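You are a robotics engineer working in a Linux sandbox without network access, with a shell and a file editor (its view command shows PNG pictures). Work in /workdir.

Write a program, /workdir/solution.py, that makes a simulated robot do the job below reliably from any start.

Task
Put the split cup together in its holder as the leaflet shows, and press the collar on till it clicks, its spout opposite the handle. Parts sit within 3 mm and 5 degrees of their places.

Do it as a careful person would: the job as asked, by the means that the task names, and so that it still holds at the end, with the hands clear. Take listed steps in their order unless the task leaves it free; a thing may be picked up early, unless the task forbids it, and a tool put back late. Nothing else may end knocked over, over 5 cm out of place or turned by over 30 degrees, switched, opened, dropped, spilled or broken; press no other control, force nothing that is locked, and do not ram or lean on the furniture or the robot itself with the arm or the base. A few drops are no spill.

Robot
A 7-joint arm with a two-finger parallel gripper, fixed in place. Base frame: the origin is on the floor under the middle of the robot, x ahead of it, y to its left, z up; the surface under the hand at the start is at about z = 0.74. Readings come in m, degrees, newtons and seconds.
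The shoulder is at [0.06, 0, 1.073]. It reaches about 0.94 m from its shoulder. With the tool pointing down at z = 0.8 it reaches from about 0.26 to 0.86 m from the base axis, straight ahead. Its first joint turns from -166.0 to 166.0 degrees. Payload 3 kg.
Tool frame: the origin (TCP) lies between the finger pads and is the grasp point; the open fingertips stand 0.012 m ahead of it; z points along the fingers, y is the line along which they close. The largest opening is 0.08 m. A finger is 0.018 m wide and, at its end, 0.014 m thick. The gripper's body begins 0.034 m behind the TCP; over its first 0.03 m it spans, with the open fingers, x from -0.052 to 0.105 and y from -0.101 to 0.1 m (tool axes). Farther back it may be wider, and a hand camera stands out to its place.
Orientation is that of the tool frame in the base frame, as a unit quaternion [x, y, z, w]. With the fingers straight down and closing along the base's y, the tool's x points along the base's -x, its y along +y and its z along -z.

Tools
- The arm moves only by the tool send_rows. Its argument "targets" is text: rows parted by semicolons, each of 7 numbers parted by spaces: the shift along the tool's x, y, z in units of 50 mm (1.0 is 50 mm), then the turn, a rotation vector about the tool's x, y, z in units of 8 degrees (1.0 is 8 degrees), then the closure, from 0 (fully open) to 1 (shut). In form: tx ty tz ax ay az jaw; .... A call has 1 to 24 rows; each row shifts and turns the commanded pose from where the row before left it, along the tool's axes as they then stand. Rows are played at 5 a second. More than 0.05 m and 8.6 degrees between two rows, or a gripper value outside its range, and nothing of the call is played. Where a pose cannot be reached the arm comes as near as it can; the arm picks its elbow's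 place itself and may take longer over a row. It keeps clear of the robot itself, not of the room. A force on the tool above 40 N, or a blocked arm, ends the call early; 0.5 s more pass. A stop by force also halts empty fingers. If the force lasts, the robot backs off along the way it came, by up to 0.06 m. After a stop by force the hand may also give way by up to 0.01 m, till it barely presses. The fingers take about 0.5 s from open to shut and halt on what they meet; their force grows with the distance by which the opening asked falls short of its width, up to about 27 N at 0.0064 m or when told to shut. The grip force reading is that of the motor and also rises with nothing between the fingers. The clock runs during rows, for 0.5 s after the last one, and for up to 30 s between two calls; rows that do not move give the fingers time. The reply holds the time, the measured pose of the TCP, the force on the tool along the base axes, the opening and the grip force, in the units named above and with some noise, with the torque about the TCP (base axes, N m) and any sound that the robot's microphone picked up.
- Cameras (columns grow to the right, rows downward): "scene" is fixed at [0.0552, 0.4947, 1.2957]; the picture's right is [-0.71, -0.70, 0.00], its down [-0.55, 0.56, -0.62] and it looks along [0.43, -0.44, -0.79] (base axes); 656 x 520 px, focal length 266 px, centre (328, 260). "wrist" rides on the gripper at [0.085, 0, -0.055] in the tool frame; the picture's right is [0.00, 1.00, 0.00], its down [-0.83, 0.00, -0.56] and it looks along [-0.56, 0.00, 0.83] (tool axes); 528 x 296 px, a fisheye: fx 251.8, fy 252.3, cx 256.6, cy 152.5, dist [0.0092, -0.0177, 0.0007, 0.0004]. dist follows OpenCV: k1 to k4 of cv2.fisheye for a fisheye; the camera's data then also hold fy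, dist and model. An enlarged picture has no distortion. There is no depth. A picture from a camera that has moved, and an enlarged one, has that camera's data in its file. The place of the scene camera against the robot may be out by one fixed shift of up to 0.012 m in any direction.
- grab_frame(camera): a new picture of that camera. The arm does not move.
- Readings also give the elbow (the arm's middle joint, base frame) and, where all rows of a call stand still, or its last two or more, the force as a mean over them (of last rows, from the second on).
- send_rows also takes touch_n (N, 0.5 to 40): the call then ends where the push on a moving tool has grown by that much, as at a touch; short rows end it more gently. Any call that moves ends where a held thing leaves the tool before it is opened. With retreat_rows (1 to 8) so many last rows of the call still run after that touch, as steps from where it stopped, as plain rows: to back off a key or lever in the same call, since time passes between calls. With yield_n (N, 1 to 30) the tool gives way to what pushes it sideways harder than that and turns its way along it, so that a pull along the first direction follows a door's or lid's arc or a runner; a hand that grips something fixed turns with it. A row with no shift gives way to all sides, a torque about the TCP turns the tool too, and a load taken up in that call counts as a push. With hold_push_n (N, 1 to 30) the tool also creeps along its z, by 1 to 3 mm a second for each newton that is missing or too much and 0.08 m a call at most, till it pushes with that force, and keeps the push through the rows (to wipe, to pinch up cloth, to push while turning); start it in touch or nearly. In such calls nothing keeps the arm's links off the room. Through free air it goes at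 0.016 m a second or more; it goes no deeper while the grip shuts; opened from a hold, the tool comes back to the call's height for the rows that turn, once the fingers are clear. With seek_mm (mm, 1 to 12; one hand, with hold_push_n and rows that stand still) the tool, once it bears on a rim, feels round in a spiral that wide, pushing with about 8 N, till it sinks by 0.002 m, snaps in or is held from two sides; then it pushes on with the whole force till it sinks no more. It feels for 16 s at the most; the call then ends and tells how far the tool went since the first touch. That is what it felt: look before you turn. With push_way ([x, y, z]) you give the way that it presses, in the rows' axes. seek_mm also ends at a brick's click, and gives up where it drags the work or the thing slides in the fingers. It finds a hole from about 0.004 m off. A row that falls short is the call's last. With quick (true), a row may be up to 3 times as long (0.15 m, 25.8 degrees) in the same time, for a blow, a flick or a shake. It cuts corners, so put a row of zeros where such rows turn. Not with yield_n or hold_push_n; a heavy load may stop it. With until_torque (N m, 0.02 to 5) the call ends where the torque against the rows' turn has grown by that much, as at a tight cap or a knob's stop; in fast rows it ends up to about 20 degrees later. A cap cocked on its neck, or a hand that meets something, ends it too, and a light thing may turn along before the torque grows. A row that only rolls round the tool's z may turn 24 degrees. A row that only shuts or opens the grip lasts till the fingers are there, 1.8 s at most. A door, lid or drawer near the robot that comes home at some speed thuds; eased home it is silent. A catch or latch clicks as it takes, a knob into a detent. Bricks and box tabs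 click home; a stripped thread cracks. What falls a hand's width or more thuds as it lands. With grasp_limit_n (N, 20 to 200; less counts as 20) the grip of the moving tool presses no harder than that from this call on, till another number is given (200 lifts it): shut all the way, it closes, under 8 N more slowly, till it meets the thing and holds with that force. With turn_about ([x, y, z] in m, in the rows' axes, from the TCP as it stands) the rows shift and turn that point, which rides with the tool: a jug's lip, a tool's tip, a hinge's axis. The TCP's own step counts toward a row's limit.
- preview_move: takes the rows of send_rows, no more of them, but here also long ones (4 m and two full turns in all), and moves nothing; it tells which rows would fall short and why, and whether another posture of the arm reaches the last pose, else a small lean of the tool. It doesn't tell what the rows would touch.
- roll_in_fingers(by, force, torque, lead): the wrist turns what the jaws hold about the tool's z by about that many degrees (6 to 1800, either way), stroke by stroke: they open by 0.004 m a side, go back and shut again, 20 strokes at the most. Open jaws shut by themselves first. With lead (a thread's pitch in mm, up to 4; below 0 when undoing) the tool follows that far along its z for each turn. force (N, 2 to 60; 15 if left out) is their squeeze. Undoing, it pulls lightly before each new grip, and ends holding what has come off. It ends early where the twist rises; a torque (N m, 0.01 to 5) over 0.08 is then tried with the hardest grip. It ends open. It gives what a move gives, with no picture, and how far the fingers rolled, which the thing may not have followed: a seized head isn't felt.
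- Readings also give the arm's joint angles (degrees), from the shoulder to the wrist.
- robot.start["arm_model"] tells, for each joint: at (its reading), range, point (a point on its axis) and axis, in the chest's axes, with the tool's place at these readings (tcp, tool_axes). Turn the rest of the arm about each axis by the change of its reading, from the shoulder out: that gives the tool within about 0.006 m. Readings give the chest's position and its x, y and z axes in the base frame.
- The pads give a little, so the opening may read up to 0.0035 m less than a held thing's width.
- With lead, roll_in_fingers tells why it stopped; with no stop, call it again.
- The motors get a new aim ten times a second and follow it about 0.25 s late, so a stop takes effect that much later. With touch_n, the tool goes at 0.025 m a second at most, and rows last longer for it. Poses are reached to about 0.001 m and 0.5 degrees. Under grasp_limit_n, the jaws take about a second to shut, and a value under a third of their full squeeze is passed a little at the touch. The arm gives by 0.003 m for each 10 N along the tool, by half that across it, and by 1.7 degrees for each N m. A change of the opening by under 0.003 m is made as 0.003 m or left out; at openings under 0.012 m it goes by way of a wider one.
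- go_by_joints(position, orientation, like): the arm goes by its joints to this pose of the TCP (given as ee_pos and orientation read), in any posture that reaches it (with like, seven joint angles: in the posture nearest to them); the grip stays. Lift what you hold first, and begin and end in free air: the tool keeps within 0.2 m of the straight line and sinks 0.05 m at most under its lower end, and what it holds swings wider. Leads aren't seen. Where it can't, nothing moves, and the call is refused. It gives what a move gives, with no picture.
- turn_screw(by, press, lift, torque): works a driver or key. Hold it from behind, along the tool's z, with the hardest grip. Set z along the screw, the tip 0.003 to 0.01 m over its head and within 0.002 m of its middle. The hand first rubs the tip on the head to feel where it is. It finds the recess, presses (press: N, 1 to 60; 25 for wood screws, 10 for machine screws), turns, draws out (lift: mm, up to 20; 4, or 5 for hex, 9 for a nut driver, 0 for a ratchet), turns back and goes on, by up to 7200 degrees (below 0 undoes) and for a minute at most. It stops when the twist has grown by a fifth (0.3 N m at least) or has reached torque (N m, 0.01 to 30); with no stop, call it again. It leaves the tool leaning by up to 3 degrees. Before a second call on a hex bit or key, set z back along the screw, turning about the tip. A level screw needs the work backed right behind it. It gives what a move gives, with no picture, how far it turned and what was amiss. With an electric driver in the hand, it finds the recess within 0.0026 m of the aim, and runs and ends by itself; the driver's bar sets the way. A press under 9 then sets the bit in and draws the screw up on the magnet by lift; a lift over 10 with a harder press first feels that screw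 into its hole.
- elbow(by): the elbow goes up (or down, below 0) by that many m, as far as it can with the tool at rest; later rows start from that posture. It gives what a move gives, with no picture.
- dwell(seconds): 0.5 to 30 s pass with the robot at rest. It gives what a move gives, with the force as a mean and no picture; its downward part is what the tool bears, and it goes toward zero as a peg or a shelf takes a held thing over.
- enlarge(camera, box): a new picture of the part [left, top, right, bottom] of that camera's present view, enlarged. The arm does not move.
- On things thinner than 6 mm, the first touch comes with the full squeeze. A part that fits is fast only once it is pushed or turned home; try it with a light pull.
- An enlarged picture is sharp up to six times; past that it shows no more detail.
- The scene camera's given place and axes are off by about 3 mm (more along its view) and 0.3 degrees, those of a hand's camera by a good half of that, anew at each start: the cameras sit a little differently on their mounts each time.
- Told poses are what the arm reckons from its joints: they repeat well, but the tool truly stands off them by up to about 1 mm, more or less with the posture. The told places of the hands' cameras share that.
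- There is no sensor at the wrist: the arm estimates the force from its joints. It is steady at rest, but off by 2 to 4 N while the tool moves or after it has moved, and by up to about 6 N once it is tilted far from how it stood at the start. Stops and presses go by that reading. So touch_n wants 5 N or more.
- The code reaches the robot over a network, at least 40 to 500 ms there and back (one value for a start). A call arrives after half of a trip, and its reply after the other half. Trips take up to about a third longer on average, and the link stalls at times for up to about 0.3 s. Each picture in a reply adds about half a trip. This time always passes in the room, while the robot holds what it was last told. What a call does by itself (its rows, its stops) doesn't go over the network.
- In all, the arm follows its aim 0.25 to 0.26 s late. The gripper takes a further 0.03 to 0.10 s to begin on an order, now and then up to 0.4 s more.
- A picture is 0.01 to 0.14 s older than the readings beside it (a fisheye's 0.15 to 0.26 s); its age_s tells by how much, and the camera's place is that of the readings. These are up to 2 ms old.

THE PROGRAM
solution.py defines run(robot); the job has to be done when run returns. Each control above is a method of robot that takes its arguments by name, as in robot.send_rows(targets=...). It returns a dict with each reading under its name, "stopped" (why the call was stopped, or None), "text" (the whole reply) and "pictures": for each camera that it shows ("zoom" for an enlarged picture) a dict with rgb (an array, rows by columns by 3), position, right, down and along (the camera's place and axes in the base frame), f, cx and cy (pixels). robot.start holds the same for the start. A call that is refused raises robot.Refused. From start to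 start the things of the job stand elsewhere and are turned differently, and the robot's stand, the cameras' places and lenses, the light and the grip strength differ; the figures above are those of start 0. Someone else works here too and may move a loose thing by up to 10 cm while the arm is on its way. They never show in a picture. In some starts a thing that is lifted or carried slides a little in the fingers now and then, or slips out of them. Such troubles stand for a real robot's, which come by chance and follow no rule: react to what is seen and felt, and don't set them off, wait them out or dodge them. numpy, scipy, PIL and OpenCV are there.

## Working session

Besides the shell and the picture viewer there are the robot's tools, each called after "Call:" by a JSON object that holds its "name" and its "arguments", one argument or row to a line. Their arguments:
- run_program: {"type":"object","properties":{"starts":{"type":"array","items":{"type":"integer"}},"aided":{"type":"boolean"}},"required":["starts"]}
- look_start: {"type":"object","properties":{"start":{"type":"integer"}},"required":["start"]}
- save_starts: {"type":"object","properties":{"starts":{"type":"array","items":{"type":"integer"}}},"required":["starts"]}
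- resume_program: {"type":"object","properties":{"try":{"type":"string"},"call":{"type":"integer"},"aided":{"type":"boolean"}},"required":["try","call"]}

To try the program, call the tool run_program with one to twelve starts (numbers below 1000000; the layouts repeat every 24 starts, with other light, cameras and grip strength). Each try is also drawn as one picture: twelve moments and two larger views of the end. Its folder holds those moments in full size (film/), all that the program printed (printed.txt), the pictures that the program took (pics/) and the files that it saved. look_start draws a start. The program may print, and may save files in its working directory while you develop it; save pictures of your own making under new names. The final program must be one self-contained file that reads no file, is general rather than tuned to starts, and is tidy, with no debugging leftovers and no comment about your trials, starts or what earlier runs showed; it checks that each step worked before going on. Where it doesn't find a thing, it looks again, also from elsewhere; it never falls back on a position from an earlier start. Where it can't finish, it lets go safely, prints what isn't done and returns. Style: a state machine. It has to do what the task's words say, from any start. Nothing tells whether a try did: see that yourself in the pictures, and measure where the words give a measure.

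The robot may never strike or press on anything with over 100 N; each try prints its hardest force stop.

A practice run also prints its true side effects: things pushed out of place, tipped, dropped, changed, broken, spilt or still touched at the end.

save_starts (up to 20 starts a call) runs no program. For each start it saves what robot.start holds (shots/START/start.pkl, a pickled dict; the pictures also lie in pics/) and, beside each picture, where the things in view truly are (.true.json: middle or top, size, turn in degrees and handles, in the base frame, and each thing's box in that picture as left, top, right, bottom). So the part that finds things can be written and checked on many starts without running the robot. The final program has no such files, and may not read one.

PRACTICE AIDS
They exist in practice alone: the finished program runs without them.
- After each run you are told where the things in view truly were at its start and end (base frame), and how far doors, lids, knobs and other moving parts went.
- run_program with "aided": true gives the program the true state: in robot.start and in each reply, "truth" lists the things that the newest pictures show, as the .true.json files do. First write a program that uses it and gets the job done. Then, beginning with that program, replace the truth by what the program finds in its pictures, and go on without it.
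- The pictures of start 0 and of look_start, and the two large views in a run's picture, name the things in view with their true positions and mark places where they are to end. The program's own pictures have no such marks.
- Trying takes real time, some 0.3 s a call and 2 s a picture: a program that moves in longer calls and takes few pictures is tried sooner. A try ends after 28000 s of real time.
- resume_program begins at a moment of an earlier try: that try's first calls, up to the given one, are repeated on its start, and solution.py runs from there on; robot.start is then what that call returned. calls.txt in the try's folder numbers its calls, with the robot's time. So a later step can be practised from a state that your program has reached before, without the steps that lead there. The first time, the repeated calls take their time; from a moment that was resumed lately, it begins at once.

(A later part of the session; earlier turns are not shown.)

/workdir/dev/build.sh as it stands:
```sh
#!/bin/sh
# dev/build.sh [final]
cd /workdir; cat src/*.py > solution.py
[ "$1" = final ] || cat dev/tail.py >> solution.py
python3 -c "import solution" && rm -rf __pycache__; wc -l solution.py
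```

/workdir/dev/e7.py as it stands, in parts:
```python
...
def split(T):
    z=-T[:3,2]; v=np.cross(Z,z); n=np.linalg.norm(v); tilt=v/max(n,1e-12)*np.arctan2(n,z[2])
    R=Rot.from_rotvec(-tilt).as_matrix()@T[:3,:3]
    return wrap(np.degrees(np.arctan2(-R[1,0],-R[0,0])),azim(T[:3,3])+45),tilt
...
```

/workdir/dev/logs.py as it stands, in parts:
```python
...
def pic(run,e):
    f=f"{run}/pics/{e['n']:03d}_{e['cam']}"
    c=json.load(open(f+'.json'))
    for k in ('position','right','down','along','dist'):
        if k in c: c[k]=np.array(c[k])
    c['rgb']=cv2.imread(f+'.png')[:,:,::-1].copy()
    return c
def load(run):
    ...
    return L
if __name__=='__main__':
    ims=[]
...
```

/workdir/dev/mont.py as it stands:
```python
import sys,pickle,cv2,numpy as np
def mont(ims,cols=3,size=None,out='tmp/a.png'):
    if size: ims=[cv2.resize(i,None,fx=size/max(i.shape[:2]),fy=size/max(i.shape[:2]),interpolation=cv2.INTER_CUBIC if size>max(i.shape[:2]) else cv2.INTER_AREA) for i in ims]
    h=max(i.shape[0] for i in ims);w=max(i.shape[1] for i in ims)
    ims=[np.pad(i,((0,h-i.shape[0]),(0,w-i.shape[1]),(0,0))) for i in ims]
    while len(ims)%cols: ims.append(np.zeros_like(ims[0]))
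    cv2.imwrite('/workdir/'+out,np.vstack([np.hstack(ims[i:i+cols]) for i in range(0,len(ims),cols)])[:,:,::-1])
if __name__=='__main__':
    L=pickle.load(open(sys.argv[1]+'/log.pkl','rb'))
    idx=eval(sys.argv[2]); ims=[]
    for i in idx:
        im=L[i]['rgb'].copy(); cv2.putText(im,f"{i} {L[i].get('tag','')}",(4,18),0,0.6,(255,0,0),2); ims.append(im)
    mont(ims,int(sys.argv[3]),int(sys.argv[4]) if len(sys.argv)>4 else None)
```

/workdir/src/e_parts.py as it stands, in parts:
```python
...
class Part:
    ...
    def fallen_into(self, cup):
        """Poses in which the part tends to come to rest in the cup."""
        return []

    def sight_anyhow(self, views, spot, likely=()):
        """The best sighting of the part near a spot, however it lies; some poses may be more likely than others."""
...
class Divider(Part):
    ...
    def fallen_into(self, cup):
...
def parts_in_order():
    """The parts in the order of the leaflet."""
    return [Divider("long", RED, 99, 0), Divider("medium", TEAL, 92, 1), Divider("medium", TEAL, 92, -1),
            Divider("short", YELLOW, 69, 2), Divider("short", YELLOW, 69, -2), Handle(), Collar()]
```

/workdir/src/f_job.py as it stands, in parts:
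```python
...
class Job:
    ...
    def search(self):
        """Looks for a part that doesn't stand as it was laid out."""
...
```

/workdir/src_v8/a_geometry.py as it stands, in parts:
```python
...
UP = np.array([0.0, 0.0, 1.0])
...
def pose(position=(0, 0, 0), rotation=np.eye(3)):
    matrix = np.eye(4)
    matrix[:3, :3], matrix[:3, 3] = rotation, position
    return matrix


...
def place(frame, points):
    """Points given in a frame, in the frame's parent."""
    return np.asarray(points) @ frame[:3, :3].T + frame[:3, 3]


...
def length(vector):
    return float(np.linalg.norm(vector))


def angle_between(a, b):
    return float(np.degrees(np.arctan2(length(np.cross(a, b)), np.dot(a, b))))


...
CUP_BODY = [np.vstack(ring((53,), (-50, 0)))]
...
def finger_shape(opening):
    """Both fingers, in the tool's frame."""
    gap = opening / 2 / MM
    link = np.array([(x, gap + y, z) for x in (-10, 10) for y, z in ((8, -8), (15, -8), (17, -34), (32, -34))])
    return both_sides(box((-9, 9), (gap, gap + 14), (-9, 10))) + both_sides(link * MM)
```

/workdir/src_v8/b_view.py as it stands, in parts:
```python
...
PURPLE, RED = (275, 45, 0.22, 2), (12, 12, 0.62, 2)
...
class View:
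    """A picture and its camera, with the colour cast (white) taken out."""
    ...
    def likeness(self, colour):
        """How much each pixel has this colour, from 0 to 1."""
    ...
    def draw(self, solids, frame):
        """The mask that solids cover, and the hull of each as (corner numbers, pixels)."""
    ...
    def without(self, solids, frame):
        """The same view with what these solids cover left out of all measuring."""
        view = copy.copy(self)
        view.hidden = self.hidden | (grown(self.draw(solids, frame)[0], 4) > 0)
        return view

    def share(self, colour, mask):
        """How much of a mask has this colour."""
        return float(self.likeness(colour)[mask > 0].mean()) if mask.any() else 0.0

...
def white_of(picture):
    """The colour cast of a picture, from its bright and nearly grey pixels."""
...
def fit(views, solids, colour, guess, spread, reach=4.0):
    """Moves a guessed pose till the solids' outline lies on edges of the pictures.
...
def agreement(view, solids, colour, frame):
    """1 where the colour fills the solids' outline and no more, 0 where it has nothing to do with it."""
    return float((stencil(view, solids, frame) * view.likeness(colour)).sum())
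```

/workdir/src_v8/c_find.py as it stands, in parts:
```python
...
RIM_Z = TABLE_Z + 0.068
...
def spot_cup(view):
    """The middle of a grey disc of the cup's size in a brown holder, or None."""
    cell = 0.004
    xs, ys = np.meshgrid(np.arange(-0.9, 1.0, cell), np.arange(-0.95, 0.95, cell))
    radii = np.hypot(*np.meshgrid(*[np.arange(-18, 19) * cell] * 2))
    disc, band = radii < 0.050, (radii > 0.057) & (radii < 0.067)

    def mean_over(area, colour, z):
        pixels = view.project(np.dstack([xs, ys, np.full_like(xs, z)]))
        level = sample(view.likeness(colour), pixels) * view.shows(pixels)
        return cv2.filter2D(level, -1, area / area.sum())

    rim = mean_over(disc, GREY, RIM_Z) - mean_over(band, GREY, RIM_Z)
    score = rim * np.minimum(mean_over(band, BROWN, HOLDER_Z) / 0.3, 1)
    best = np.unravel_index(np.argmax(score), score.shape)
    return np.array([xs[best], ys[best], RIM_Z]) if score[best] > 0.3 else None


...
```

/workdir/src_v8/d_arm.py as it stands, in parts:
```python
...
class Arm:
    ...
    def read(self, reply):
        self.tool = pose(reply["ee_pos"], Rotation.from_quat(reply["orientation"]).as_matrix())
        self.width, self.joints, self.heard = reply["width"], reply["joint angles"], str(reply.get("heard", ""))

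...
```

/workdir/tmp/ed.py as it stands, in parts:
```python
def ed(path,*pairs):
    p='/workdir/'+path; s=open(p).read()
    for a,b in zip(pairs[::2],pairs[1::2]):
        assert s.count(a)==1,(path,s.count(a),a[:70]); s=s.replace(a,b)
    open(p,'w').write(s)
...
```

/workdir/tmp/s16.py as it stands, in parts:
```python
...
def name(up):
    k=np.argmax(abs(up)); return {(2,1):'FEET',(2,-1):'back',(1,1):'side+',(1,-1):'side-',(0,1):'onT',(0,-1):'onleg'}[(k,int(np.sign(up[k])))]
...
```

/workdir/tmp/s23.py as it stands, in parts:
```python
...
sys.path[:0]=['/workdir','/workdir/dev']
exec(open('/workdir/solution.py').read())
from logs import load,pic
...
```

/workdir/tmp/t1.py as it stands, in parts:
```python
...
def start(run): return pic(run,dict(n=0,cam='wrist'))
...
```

View /workdir/runs/092_start428/film.png

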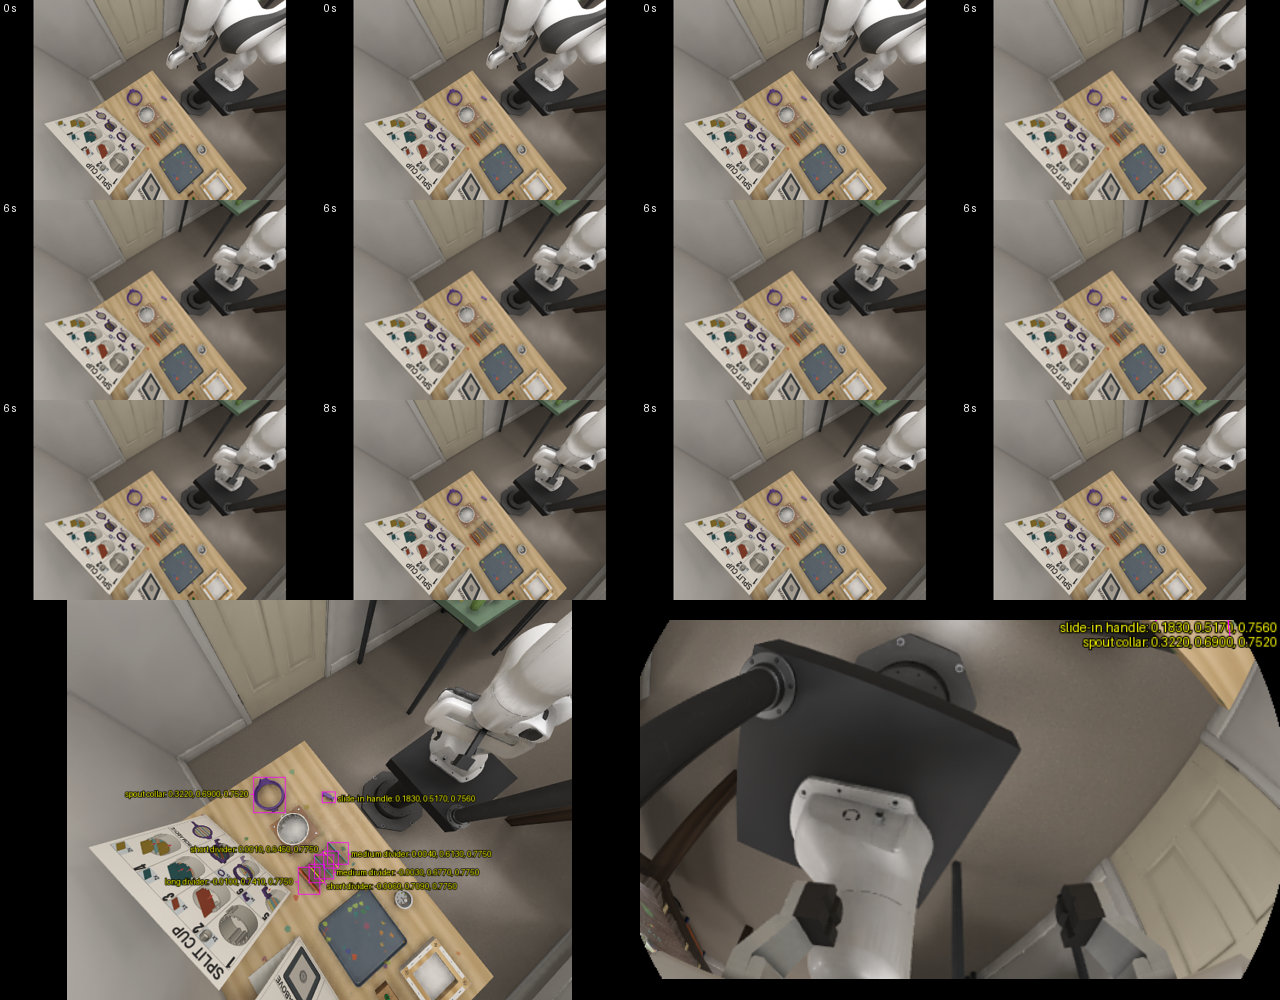

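```bash
cd /workdir && cat > solution.py <<'E'
def run(robot):
    print(robot.start['text'][:900])
E
```

```text
(no output)
```

Call:
{"name": "resume_program", "arguments": {
  "try": "092_start428",
  "call": 1
}}

```text
start 428: the program ran to its end; ended at 3 s after 0 calls; force stops 0; side effects: none; picture: runs/094_start428/film.png
truly, at the start (base frame, m): short divider middle [-0.006, 0.709, 0.775], turned 6.0 degrees; medium divider middle [0.004, 0.613, 0.775], turned 6.0 degrees; long divider middle [-0.01, 0.741, 0.775], turned 6.0 degrees; medium divider middle [-0.003, 0.677, 0.775], turned 6.0 degrees; short divider middle [0.001, 0.645, 0.775], turned 6.0 degrees; slide-in handle middle [0.183, 0.517, 0.756], turned 23.0 degrees; spout collar middle [0.322, 0.69, 0.752], turned 166.0 degrees; split cup body middle [0.159, 0.687, 0.777], turned 0.0 degrees
truly, at the end (base frame, m): short divider middle [-0.006, 0.709, 0.775], turned 6.0 degrees; medium divider middle [0.004, 0.613, 0.775], turned 6.0 degrees; long divider middle [-0.01, 0.741, 0.775], turned 6.0 degrees; medium divider middle [-0.003, 0.677, 0.775], turned 6.0 degrees; short divider middle [0.001, 0.645, 0.775], turned 6.0 degrees; slide-in handle middle [0.183, 0.517, 0.756], turned 23.0 degrees; spout collar middle [0.322, 0.69, 0.752], turned 166.0 degrees
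time: 3.2
ee_pos: [0.0563, 0.2375, 1.027]
orientation: [0.537, 0.843, -0.002, -0.002]
contact_force: [-0.3, 0.4, -1.0]
torque: [-0.13, -0.07, -0.12]
width: 0.0799
grip_force: 0.1
joint angles: [47.0, -77.2, 41.1, 169.5, 40.2, 85.3, 118.8]
elbow: [-0.181, -0.178, 1.204]
out of reach, approached as far as the arm can: row 10 (row 10: the arm would meet the robot's body; short by 0.013 m and 4.0 degrees)
joints allow a turn about the tool's z of: [0.0, -360.0]
chest position: [-0.0001, -0.0002, 1.0729]
chest axes: [[1.0, 0.0, 0.0], [0.0, 1.0, 0.0], [0.0, 0.0, 1.0]]
```

```bash
cd /workdir && dev/build.sh final; python3 - <<'E'
import json,numpy as np,cv2
exec(open('solution.py').read())
for n in('scene','wrist'):
    c=json.load(open(f'runs/092_start428/pics/000_{n}.json')); c['rgb']=cv2.imread(f'runs/092_start428/pics/000_{n}.png')[:,:,::-1].copy()
    print(n,spot_cup(View(c,white_of(c))))
E
```

```text
1728 solution.py
scene [-0.384 -0.014  0.808]
wrist [0.156 0.686 0.808]
```

```bash
cd /workdir && grep "sight" runs/092_start426/out.txt | tail -15 | tr '\n' ';' | sed 's/ *sight//g'; echo; cat > tmp/s25.py <<'E'
import sys,json,cv2,glob,numpy as np
sys.path[:0]=['/workdir','/workdir/dev']
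exec(open('/workdir/solution.py').read())
from logs import load,pic
run='runs/092_start426'; L=[e for e in load(run) if e['tag'].startswith('search') and e['cam']=='zoom'][:3]
part=parts_in_order()[0]; cup=L[0]['cup']
views=[View(pic(run,e),e['white'],place(pose(e['p'],e['R']),e['mount'])).without(finger_shape(e['width']),pose(e['p'],e['R'])) for e in L]
s=part.sight_anyhow(views,cup[:3,3]-.01*UP,part.fallen_into(cup)); print(s.middle,s.score,[(round(fit([v],part.shape,RED,s.pose,[.01]*6)[1],2),round(agreement(v,part.shape,RED,s.pose),2)) for v in views])
ims=[]
for v in views:
    a=np.ascontiguousarray(v.rgb[:,:,::-1].clip(0,255).astype(np.uint8)); m=v.draw(part.shape,s.pose)[0]
    print(np.percentile(v.hsv[m>0],[10,50,90],axis=0).round(2).tolist())
    b=np.dstack([v.likeness(RED)*255]*3).astype(np.uint8); cv2.drawContours(b,cv2.findContours(m,0,1)[0],-1,(0,255,0),1)
    ims.append(np.vstack([cv2.resize(x,(330,330)) for x in(a,b)]))
cv2.imwrite('tmp/lk.png',np.hstack(ims))
E
python3 tmp/s25.py
cat > tmp/s26.py <<'E'
import sys,json,cv2,glob,re,numpy as np
src=open('/workdir/solution.py').read().replace("return np.array([xs[best], ys[best], RIM_Z]) if score[best] > 0.3 else None","return np.array([xs[best], ys[best], score[best]])")
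exec(src)
from multiprocessing import Pool
cv2.setNumThreads(1)
D={}
for d in sorted(glob.glob('runs/*_start*')+glob.glob('shots/*')):
    if glob.glob(d+'/pics/000_scene.json') and not re.search('09[34]|08[89]|091',d.split('_')[0]): D.setdefault(int(re.search(r'(\d+)$',d).group(1)),d)
def one(k):
    o=[]
    for n in('scene','wrist'):
        c=json.load(open(f'{D[k]}/pics/000_{n}.json')); c['rgb']=cv2.imread(f'{D[k]}/pics/000_{n}.png')[:,:,::-1].copy()
        o.append(spot_cup(View(c,white_of(c))))
    return o
if __name__=='__main__':
    with Pool() as p: R=dict(zip(D,p.map(one,D)))
    T={l:np.median([R[k][0][:2] for k in R if k%24==l],0) for l in range(24)}
    good=[[],[]]; none=[0,0]
    for k in R:
        for i,o in enumerate(R[k]):
            if o[2]<=.3: none[i]+=1
            elif length(o[:2]-T[k%24])<.03: good[i].append(o[2])
            else: print(k,'scene wrist'.split()[i],o.round(2),'other',R[k][1-i].round(2),'true',T[k%24].round(2))
    print(len(R),'none',none,[np.percentile(g,[0,5,50]).round(2) for g in good],'neither',[k for k in R if max(o[2] for o in R[k])<=.3])
E
OMP_NUM_THREADS=1 python3 tmp/s26.py
```

```text
 t90 n82 [597.0, 362.0, 799.0] 43.0 0.4; t90 n81 [598.0, 362.0, 799.0] 42.0 0.39; t90 n90 [592.0, 357.0, 799.0] -18.0 0.37; t90 n99 [586.0, 351.0, 799.0] -137.0 0.36; t90 n81 [597.0, 362.0, 799.0] 43.0 0.4; t90 n81 [597.0, 362.0, 799.0] 42.0 0.41; t90 n99 [586.0, 351.0, 799.0] -138.0 0.36; t90 n91 [592.0, 356.0, 799.0] -121.0 0.36; t90 n81 [598.0, 362.0, 799.0] 41.0 0.4; t90 n81 [597.0, 362.0, 799.0] 42.0 0.4; t90 n80 [598.0, 362.0, 798.0] 41.0 0.39; t89 n99 [586.0, 351.0, 799.0] -134.0 0.36; t90 n81 [597.0, 362.0, 799.0] 43.0 0.41; t90 n81 [597.0, 362.0, 799.0] 43.0 0.41; t90 n81 [598.0, 362.0, 799.0] 40.0 0.4;
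[0.59715237 0.36152151 0.79918618] 0.4017449124520245 [(0.45, 0.29), (0.51, 0.57), (0.38, 0.21)]
[[14.17, 0.29, 0.36], [15.82, 0.59, 0.69], [18.65, 0.71, 0.73]]
[[14.58, 0.24, 0.26], [16.57, 0.66, 0.63], [18.71, 0.75, 0.71]]
[[13.24, 0.24, 0.48], [15.57, 0.54, 0.7], [18.21, 0.68, 0.75]]
3 wrist [0.53 0.38 0.44] other [0.56 0.41 0.77] true [0.56 0.41]
6 wrist [0.64 0.42 0.51] other [0.67 0.45 0.81] true [0.67 0.45]
25 wrist [0.2  0.74 0.45] other [0.21 0.79 0.85] true [0.2  0.79]
26 wrist [0.63 0.41 0.46] other [0.67 0.44 0.74] true [0.67 0.45]
77 scene [-0.9  -0.09  0.38] other [0.16 0.58 0.37] true [0.16 0.59]
111 wrist [0.6  0.37 0.49] other [0.62 0.41 0.89] true [0.63 0.41]
117 wrist [0.45 0.41 0.62] other [0.5  0.41 0.78] true [0.49 0.41]
153 wrist [0.6  0.38 0.52] other [0.63 0.41 0.85] true [0.63 0.41]
177 wrist [0.6  0.38 0.44] other [0.63 0.41 0.82] true [0.63 0.41]
183 wrist [0.54 0.42 0.33] other [0.64 0.41 0.85] true [0.63 0.41]
194 wrist [0.64 0.41 0.39] other [0.67 0.45 0.79] true [0.67 0.45]
57 wrist [0.6  0.38 0.45] other [0.62 0.41 0.35] true [0.63 0.41]
428 scene [-0.38 -0.01  0.41] other [0.16 0.69 0.67] true [0.16 0.69]
201 wrist [0.6  0.38 0.48] other [0.63 0.42 0.4 ] true [0.63 0.41]
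218 wrist [0.62 0.4  0.42] other [0.67 0.45 0.79] true [0.67 0.45]
225 wrist [0.59 0.37 0.46] other [0.64 0.41 0.83] true [0.63 0.41]
248 scene [-0.66 -0.03  0.3 ] other [0.16 0.73 0.7 ] true [0.15 0.74]
53 scene [-0.9  -0.09  0.43] other [0.12 0.58 0.34] true [0.16 0.59]
53 wrist [0.12 0.58 0.34] other [-0.9  -0.09  0.43] true [0.16 0.59]
290 none [18, 43] [array([0.31, 0.41, 0.79]), array([0.3 , 0.38, 0.71])] neither [37, 108, 236, 154, 60, 431, 229]
```

View /workdir/tmp/lk.png

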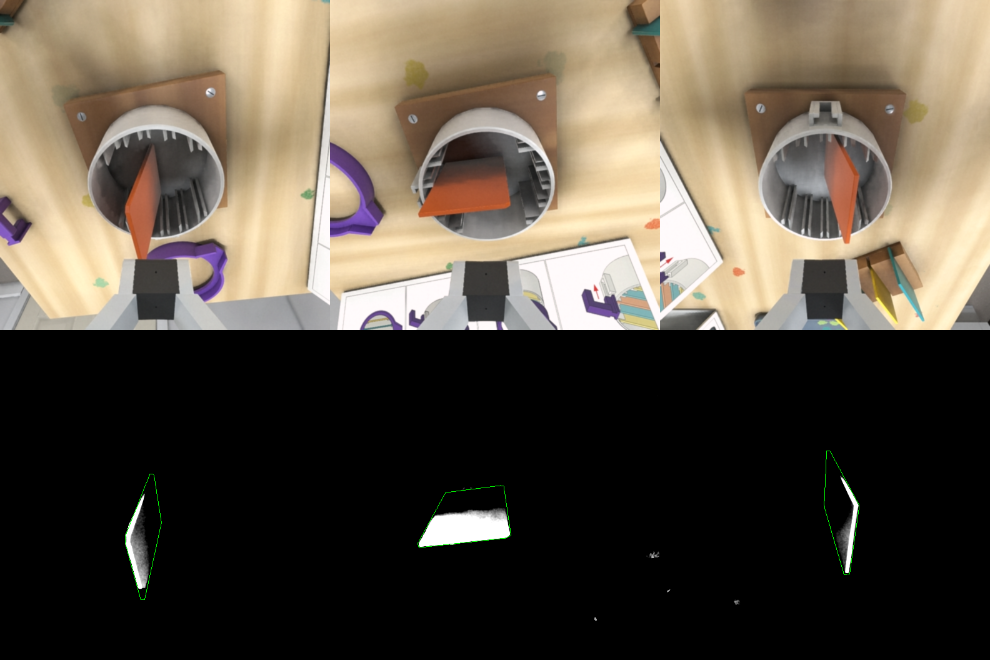

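```bash
cd /workdir/tmp && python3 - <<'E'
from ed import ed
ed('src/b_view.py',
'''    def share(self, colour, mask):''','''    def with_pale(self, colour, solids, frame):
        """The same view in which, on these solids, a colour also counts where a reflection washes it out."""
        hue, tolerance, least, most = colour
        pale = self.likeness((hue, tolerance - 3, min(least, 0.27), most)) * self.draw(solids, frame)[0]
        view = copy.copy(self)
        view.maps = {**self.maps, colour: np.maximum(self.likeness(colour), pale)}
        return view

    def share(self, colour, mask):''')
E
cd /workdir; dev/build.sh final; cat > tmp/s27.py <<'E'
import sys,json,cv2,glob,io,contextlib,re,numpy as np
sys.path[:0]=['/workdir','/workdir/dev']
exec(open('/workdir/solution.py').read())
from logs import load,pic
from multiprocessing import Pool
cv2.setNumThreads(1)
P={p.name:p for p in parts_in_order()}
def cases():
    for run in sorted(glob.glob('runs/0[5-9]*/log.pkl')):
        run=run[:-8]
        with contextlib.redirect_stdout(io.StringIO()) as b: L=load(run)
        if b.getvalue(): continue
        n=0
        for i in range(1,len(L)-2):
            T=L[i:i+3]
            if all(e['tag'].startswith('search') and 'divider' in e['tag'] and e['cam']=='zoom' for e in T) and L[i-1]['cam']=='wrist' and all(length((e['p']-e['cup'][:3,3])[:2])<.024 for e in T):
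                n+=1
                if n<=1 or (n<=4 and '426' in run): yield run,T
def one(c):
    run,T=c; part=P[T[0]['tag'].split(' ',1)[1]]; cup=T[0]['cup']; out=[]
    views=[View(pic(run,e),e['white'],place(pose(e['p'],e['R']),e['mount'])).without(finger_shape(e['width']),pose(e['p'],e['R'])) for e in T]
    for vs in(views,[v.with_pale(part.colour,CUP_BODY,cup) for v in views]):
        s=part.sight_anyhow(vs,cup[:3,3]-.01*UP,part.fallen_into(cup))
        out.append('%s t%.0f n%.0f %.2f'%(((s.middle-cup[:3,3])*1000).round().tolist(),angle_between(UP,s.pose[:3,2]),angle_between(UP,s.pose[:3,1]),s.score))
    return '%s %d %s | '%(run[5:],T[0]['n'],part.name[:3])+' | '.join(out)
if __name__=='__main__':
    with Pool() as p: print(*p.map(one,list(cases()),1),sep='\n')
E
OMP_NUM_THREADS=1 OPENBLAS_NUM_THREADS=1 timeout 560 python3 tmp/s27.py
```

```text
1736 solution.py
051_start147 47 lon | [-4.0, 1.0, -26.0] t90 n39 0.66 | [-4.0, 1.0, -26.0] t90 n141 0.77
052_start147 48 lon | [-6.0, -5.0, -28.0] t84 n133 0.52 | [-4.0, 2.0, -26.0] t90 n39 0.71
053_start147 48 lon | [-4.0, 1.0, -26.0] t90 n39 0.65 | [-4.0, 2.0, -26.0] t90 n141 0.72
054_start14 104 med | [0.0, -8.0, -13.0] t90 n102 0.64 | [0.0, -8.0, -13.0] t90 n102 0.64
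054_start15 154 sho | [-52.0, 24.0, -19.0] t3 n93 0.72 | [-52.0, 23.0, -19.0] t177 n93 0.66
054_start20 43 lon | [21.0, -1.0, -9.0] t90 n86 0.55 | [21.0, -1.0, -9.0] t90 n95 0.83
054_start22 104 med | [-12.0, 3.0, 1.0] t90 n180 0.81 | [-12.0, 3.0, 1.0] t90 n180 0.81
055_start10 44 lon | [-2.0, -9.0, -25.0] t90 n41 0.66 | [-2.0, -9.0, -25.0] t90 n41 0.79
055_start14 73 med | [-24.0, -3.0, -6.0] t61 n83 0.58 | [-24.0, -3.0, -6.0] t61 n83 0.58
055_start20 44 lon | [-2.0, -1.0, -27.0] t90 n39 0.66 | [-2.0, -1.0, -27.0] t90 n141 0.79
055_start23 155 sho | [-70.0, -17.0, -14.0] t38 n128 0.37 | [-70.0, -17.0, -14.0] t38 n128 0.36
056_start3 234 med | [15.0, 8.0, -25.0] t0 n90 0.49 | [15.0, 8.0, -25.0] t0 n90 0.49
057_start23 154 sho | [-56.0, -14.0, -20.0] t7 n97 0.75 | [-56.0, -14.0, -20.0] t7 n83 0.72
057_start3 339 lon | [-11.0, -30.0, 1.0] t90 n0 0.93 | [-11.0, -30.0, 1.0] t90 n180 0.93
058_start23 159 sho | [-56.0, -14.0, -20.0] t7 n83 0.73 | [-56.0, -14.0, -20.0] t173 n97 0.71
066_start346 42 lon | [13.0, -10.0, -9.0] t90 n91 0.53 | [13.0, -10.0, -9.0] t90 n90 0.75
076_start27 99 med | [-15.0, -4.0, 5.0] t36 n96 0.72 | [-15.0, -4.0, 5.0] t36 n96 0.72
076_start33 127 sho | [16.0, 20.0, 6.0] t52 n66 0.52 | [16.0, 20.0, 6.0] t52 n113 0.76
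076_start38 161 sho | [30.0, 22.0, -25.0] t8 n97 0.43 | [-50.0, 29.0, -19.0] t176 n94 0.63
076_start42 72 med | [-4.0, 23.0, 1.0] t91 n179 0.92 | [-4.0, 23.0, 1.0] t91 n179 0.92
079_start31 196 lon | [0.0, -46.0, 1.0] t90 n0 0.91 | [0.0, -46.0, 1.0] t90 n0 0.91
079_start33 141 sho | [23.0, 20.0, 4.0] t43 n88 0.63 | [22.0, 20.0, 4.0] t43 n93 0.68
079_start38 163 sho | [-51.0, 30.0, -20.0] t7 n97 0.73 | [21.0, 31.0, -17.0] t122 n81 0.46
079_start39 72 med | [-41.0, 21.0, 1.0] t90 n0 0.95 | [-41.0, 21.0, 1.0] t90 n0 0.95
080_start31 201 lon | [-0.0, -46.0, 1.0] t90 n180 0.89 | [-0.0, -46.0, 1.0] t90 n180 0.89
081_start31 202 lon | [-0.0, -46.0, 1.0] t90 n1 0.91 | [-0.0, -46.0, 1.0] t90 n1 0.91
082_start50 74 lon | [4.0, 13.0, -2.0] t132 n87 0.64 | [4.0, 13.0, -2.0] t132 n87 0.81
082_start55 171 sho | [2.0, -14.0, -24.0] t90 n94 0.52 | [20.0, 29.0, -16.0] t120 n86 0.35
082_start57 151 sho | [-13.0, 37.0, 1.0] t91 n1 0.90 | [-13.0, 37.0, 1.0] t91 n1 0.85
091_start4109 59 lon | [-0.0, 1.0, -27.0] t88 n39 0.67 | [-1.0, 2.0, -27.0] t88 n37 0.67
092_start426 42 lon | [2.0, -14.0, -9.0] t90 n82 0.40 | [2.0, -14.0, -9.0] t90 n82 0.76
092_start426 76 lon | [2.0, -14.0, -9.0] t90 n81 0.39 | [2.0, -15.0, -9.0] t90 n81 0.74
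092_start426 107 lon | [-4.0, -19.0, -9.0] t90 n90 0.37 | [2.0, -15.0, -9.0] t90 n82 0.74
092_start426 139 lon | [-10.0, -24.0, -9.0] t90 n99 0.36 | [2.0, -14.0, -9.0] t90 n99 0.74
```

```bash
cd /workdir && ls && wc -l src/*.py solution.py && cat dev/build.sh
```

```text
dev
pics
runs
shots
solution.py
src
src_v1
src_v2
src_v3
src_v4
src_v5
src_v6
src_v7
src_v8
start0
tmp
   146 src/a_geometry.py
   207 src/b_view.py
   165 src/c_find.py
   197 src/d_arm.py
   322 src/e_parts.py
   699 src/f_job.py
  1736 solution.py
  3472 total
#!/bin/sh
# dev/build.sh [final]
cd /workdir; cat src/*.py > solution.py
[ "$1" = final ] || cat dev/tail.py >> solution.py
python3 -c "import solution" && rm -rf __pycache__; wc -l solution.py
```

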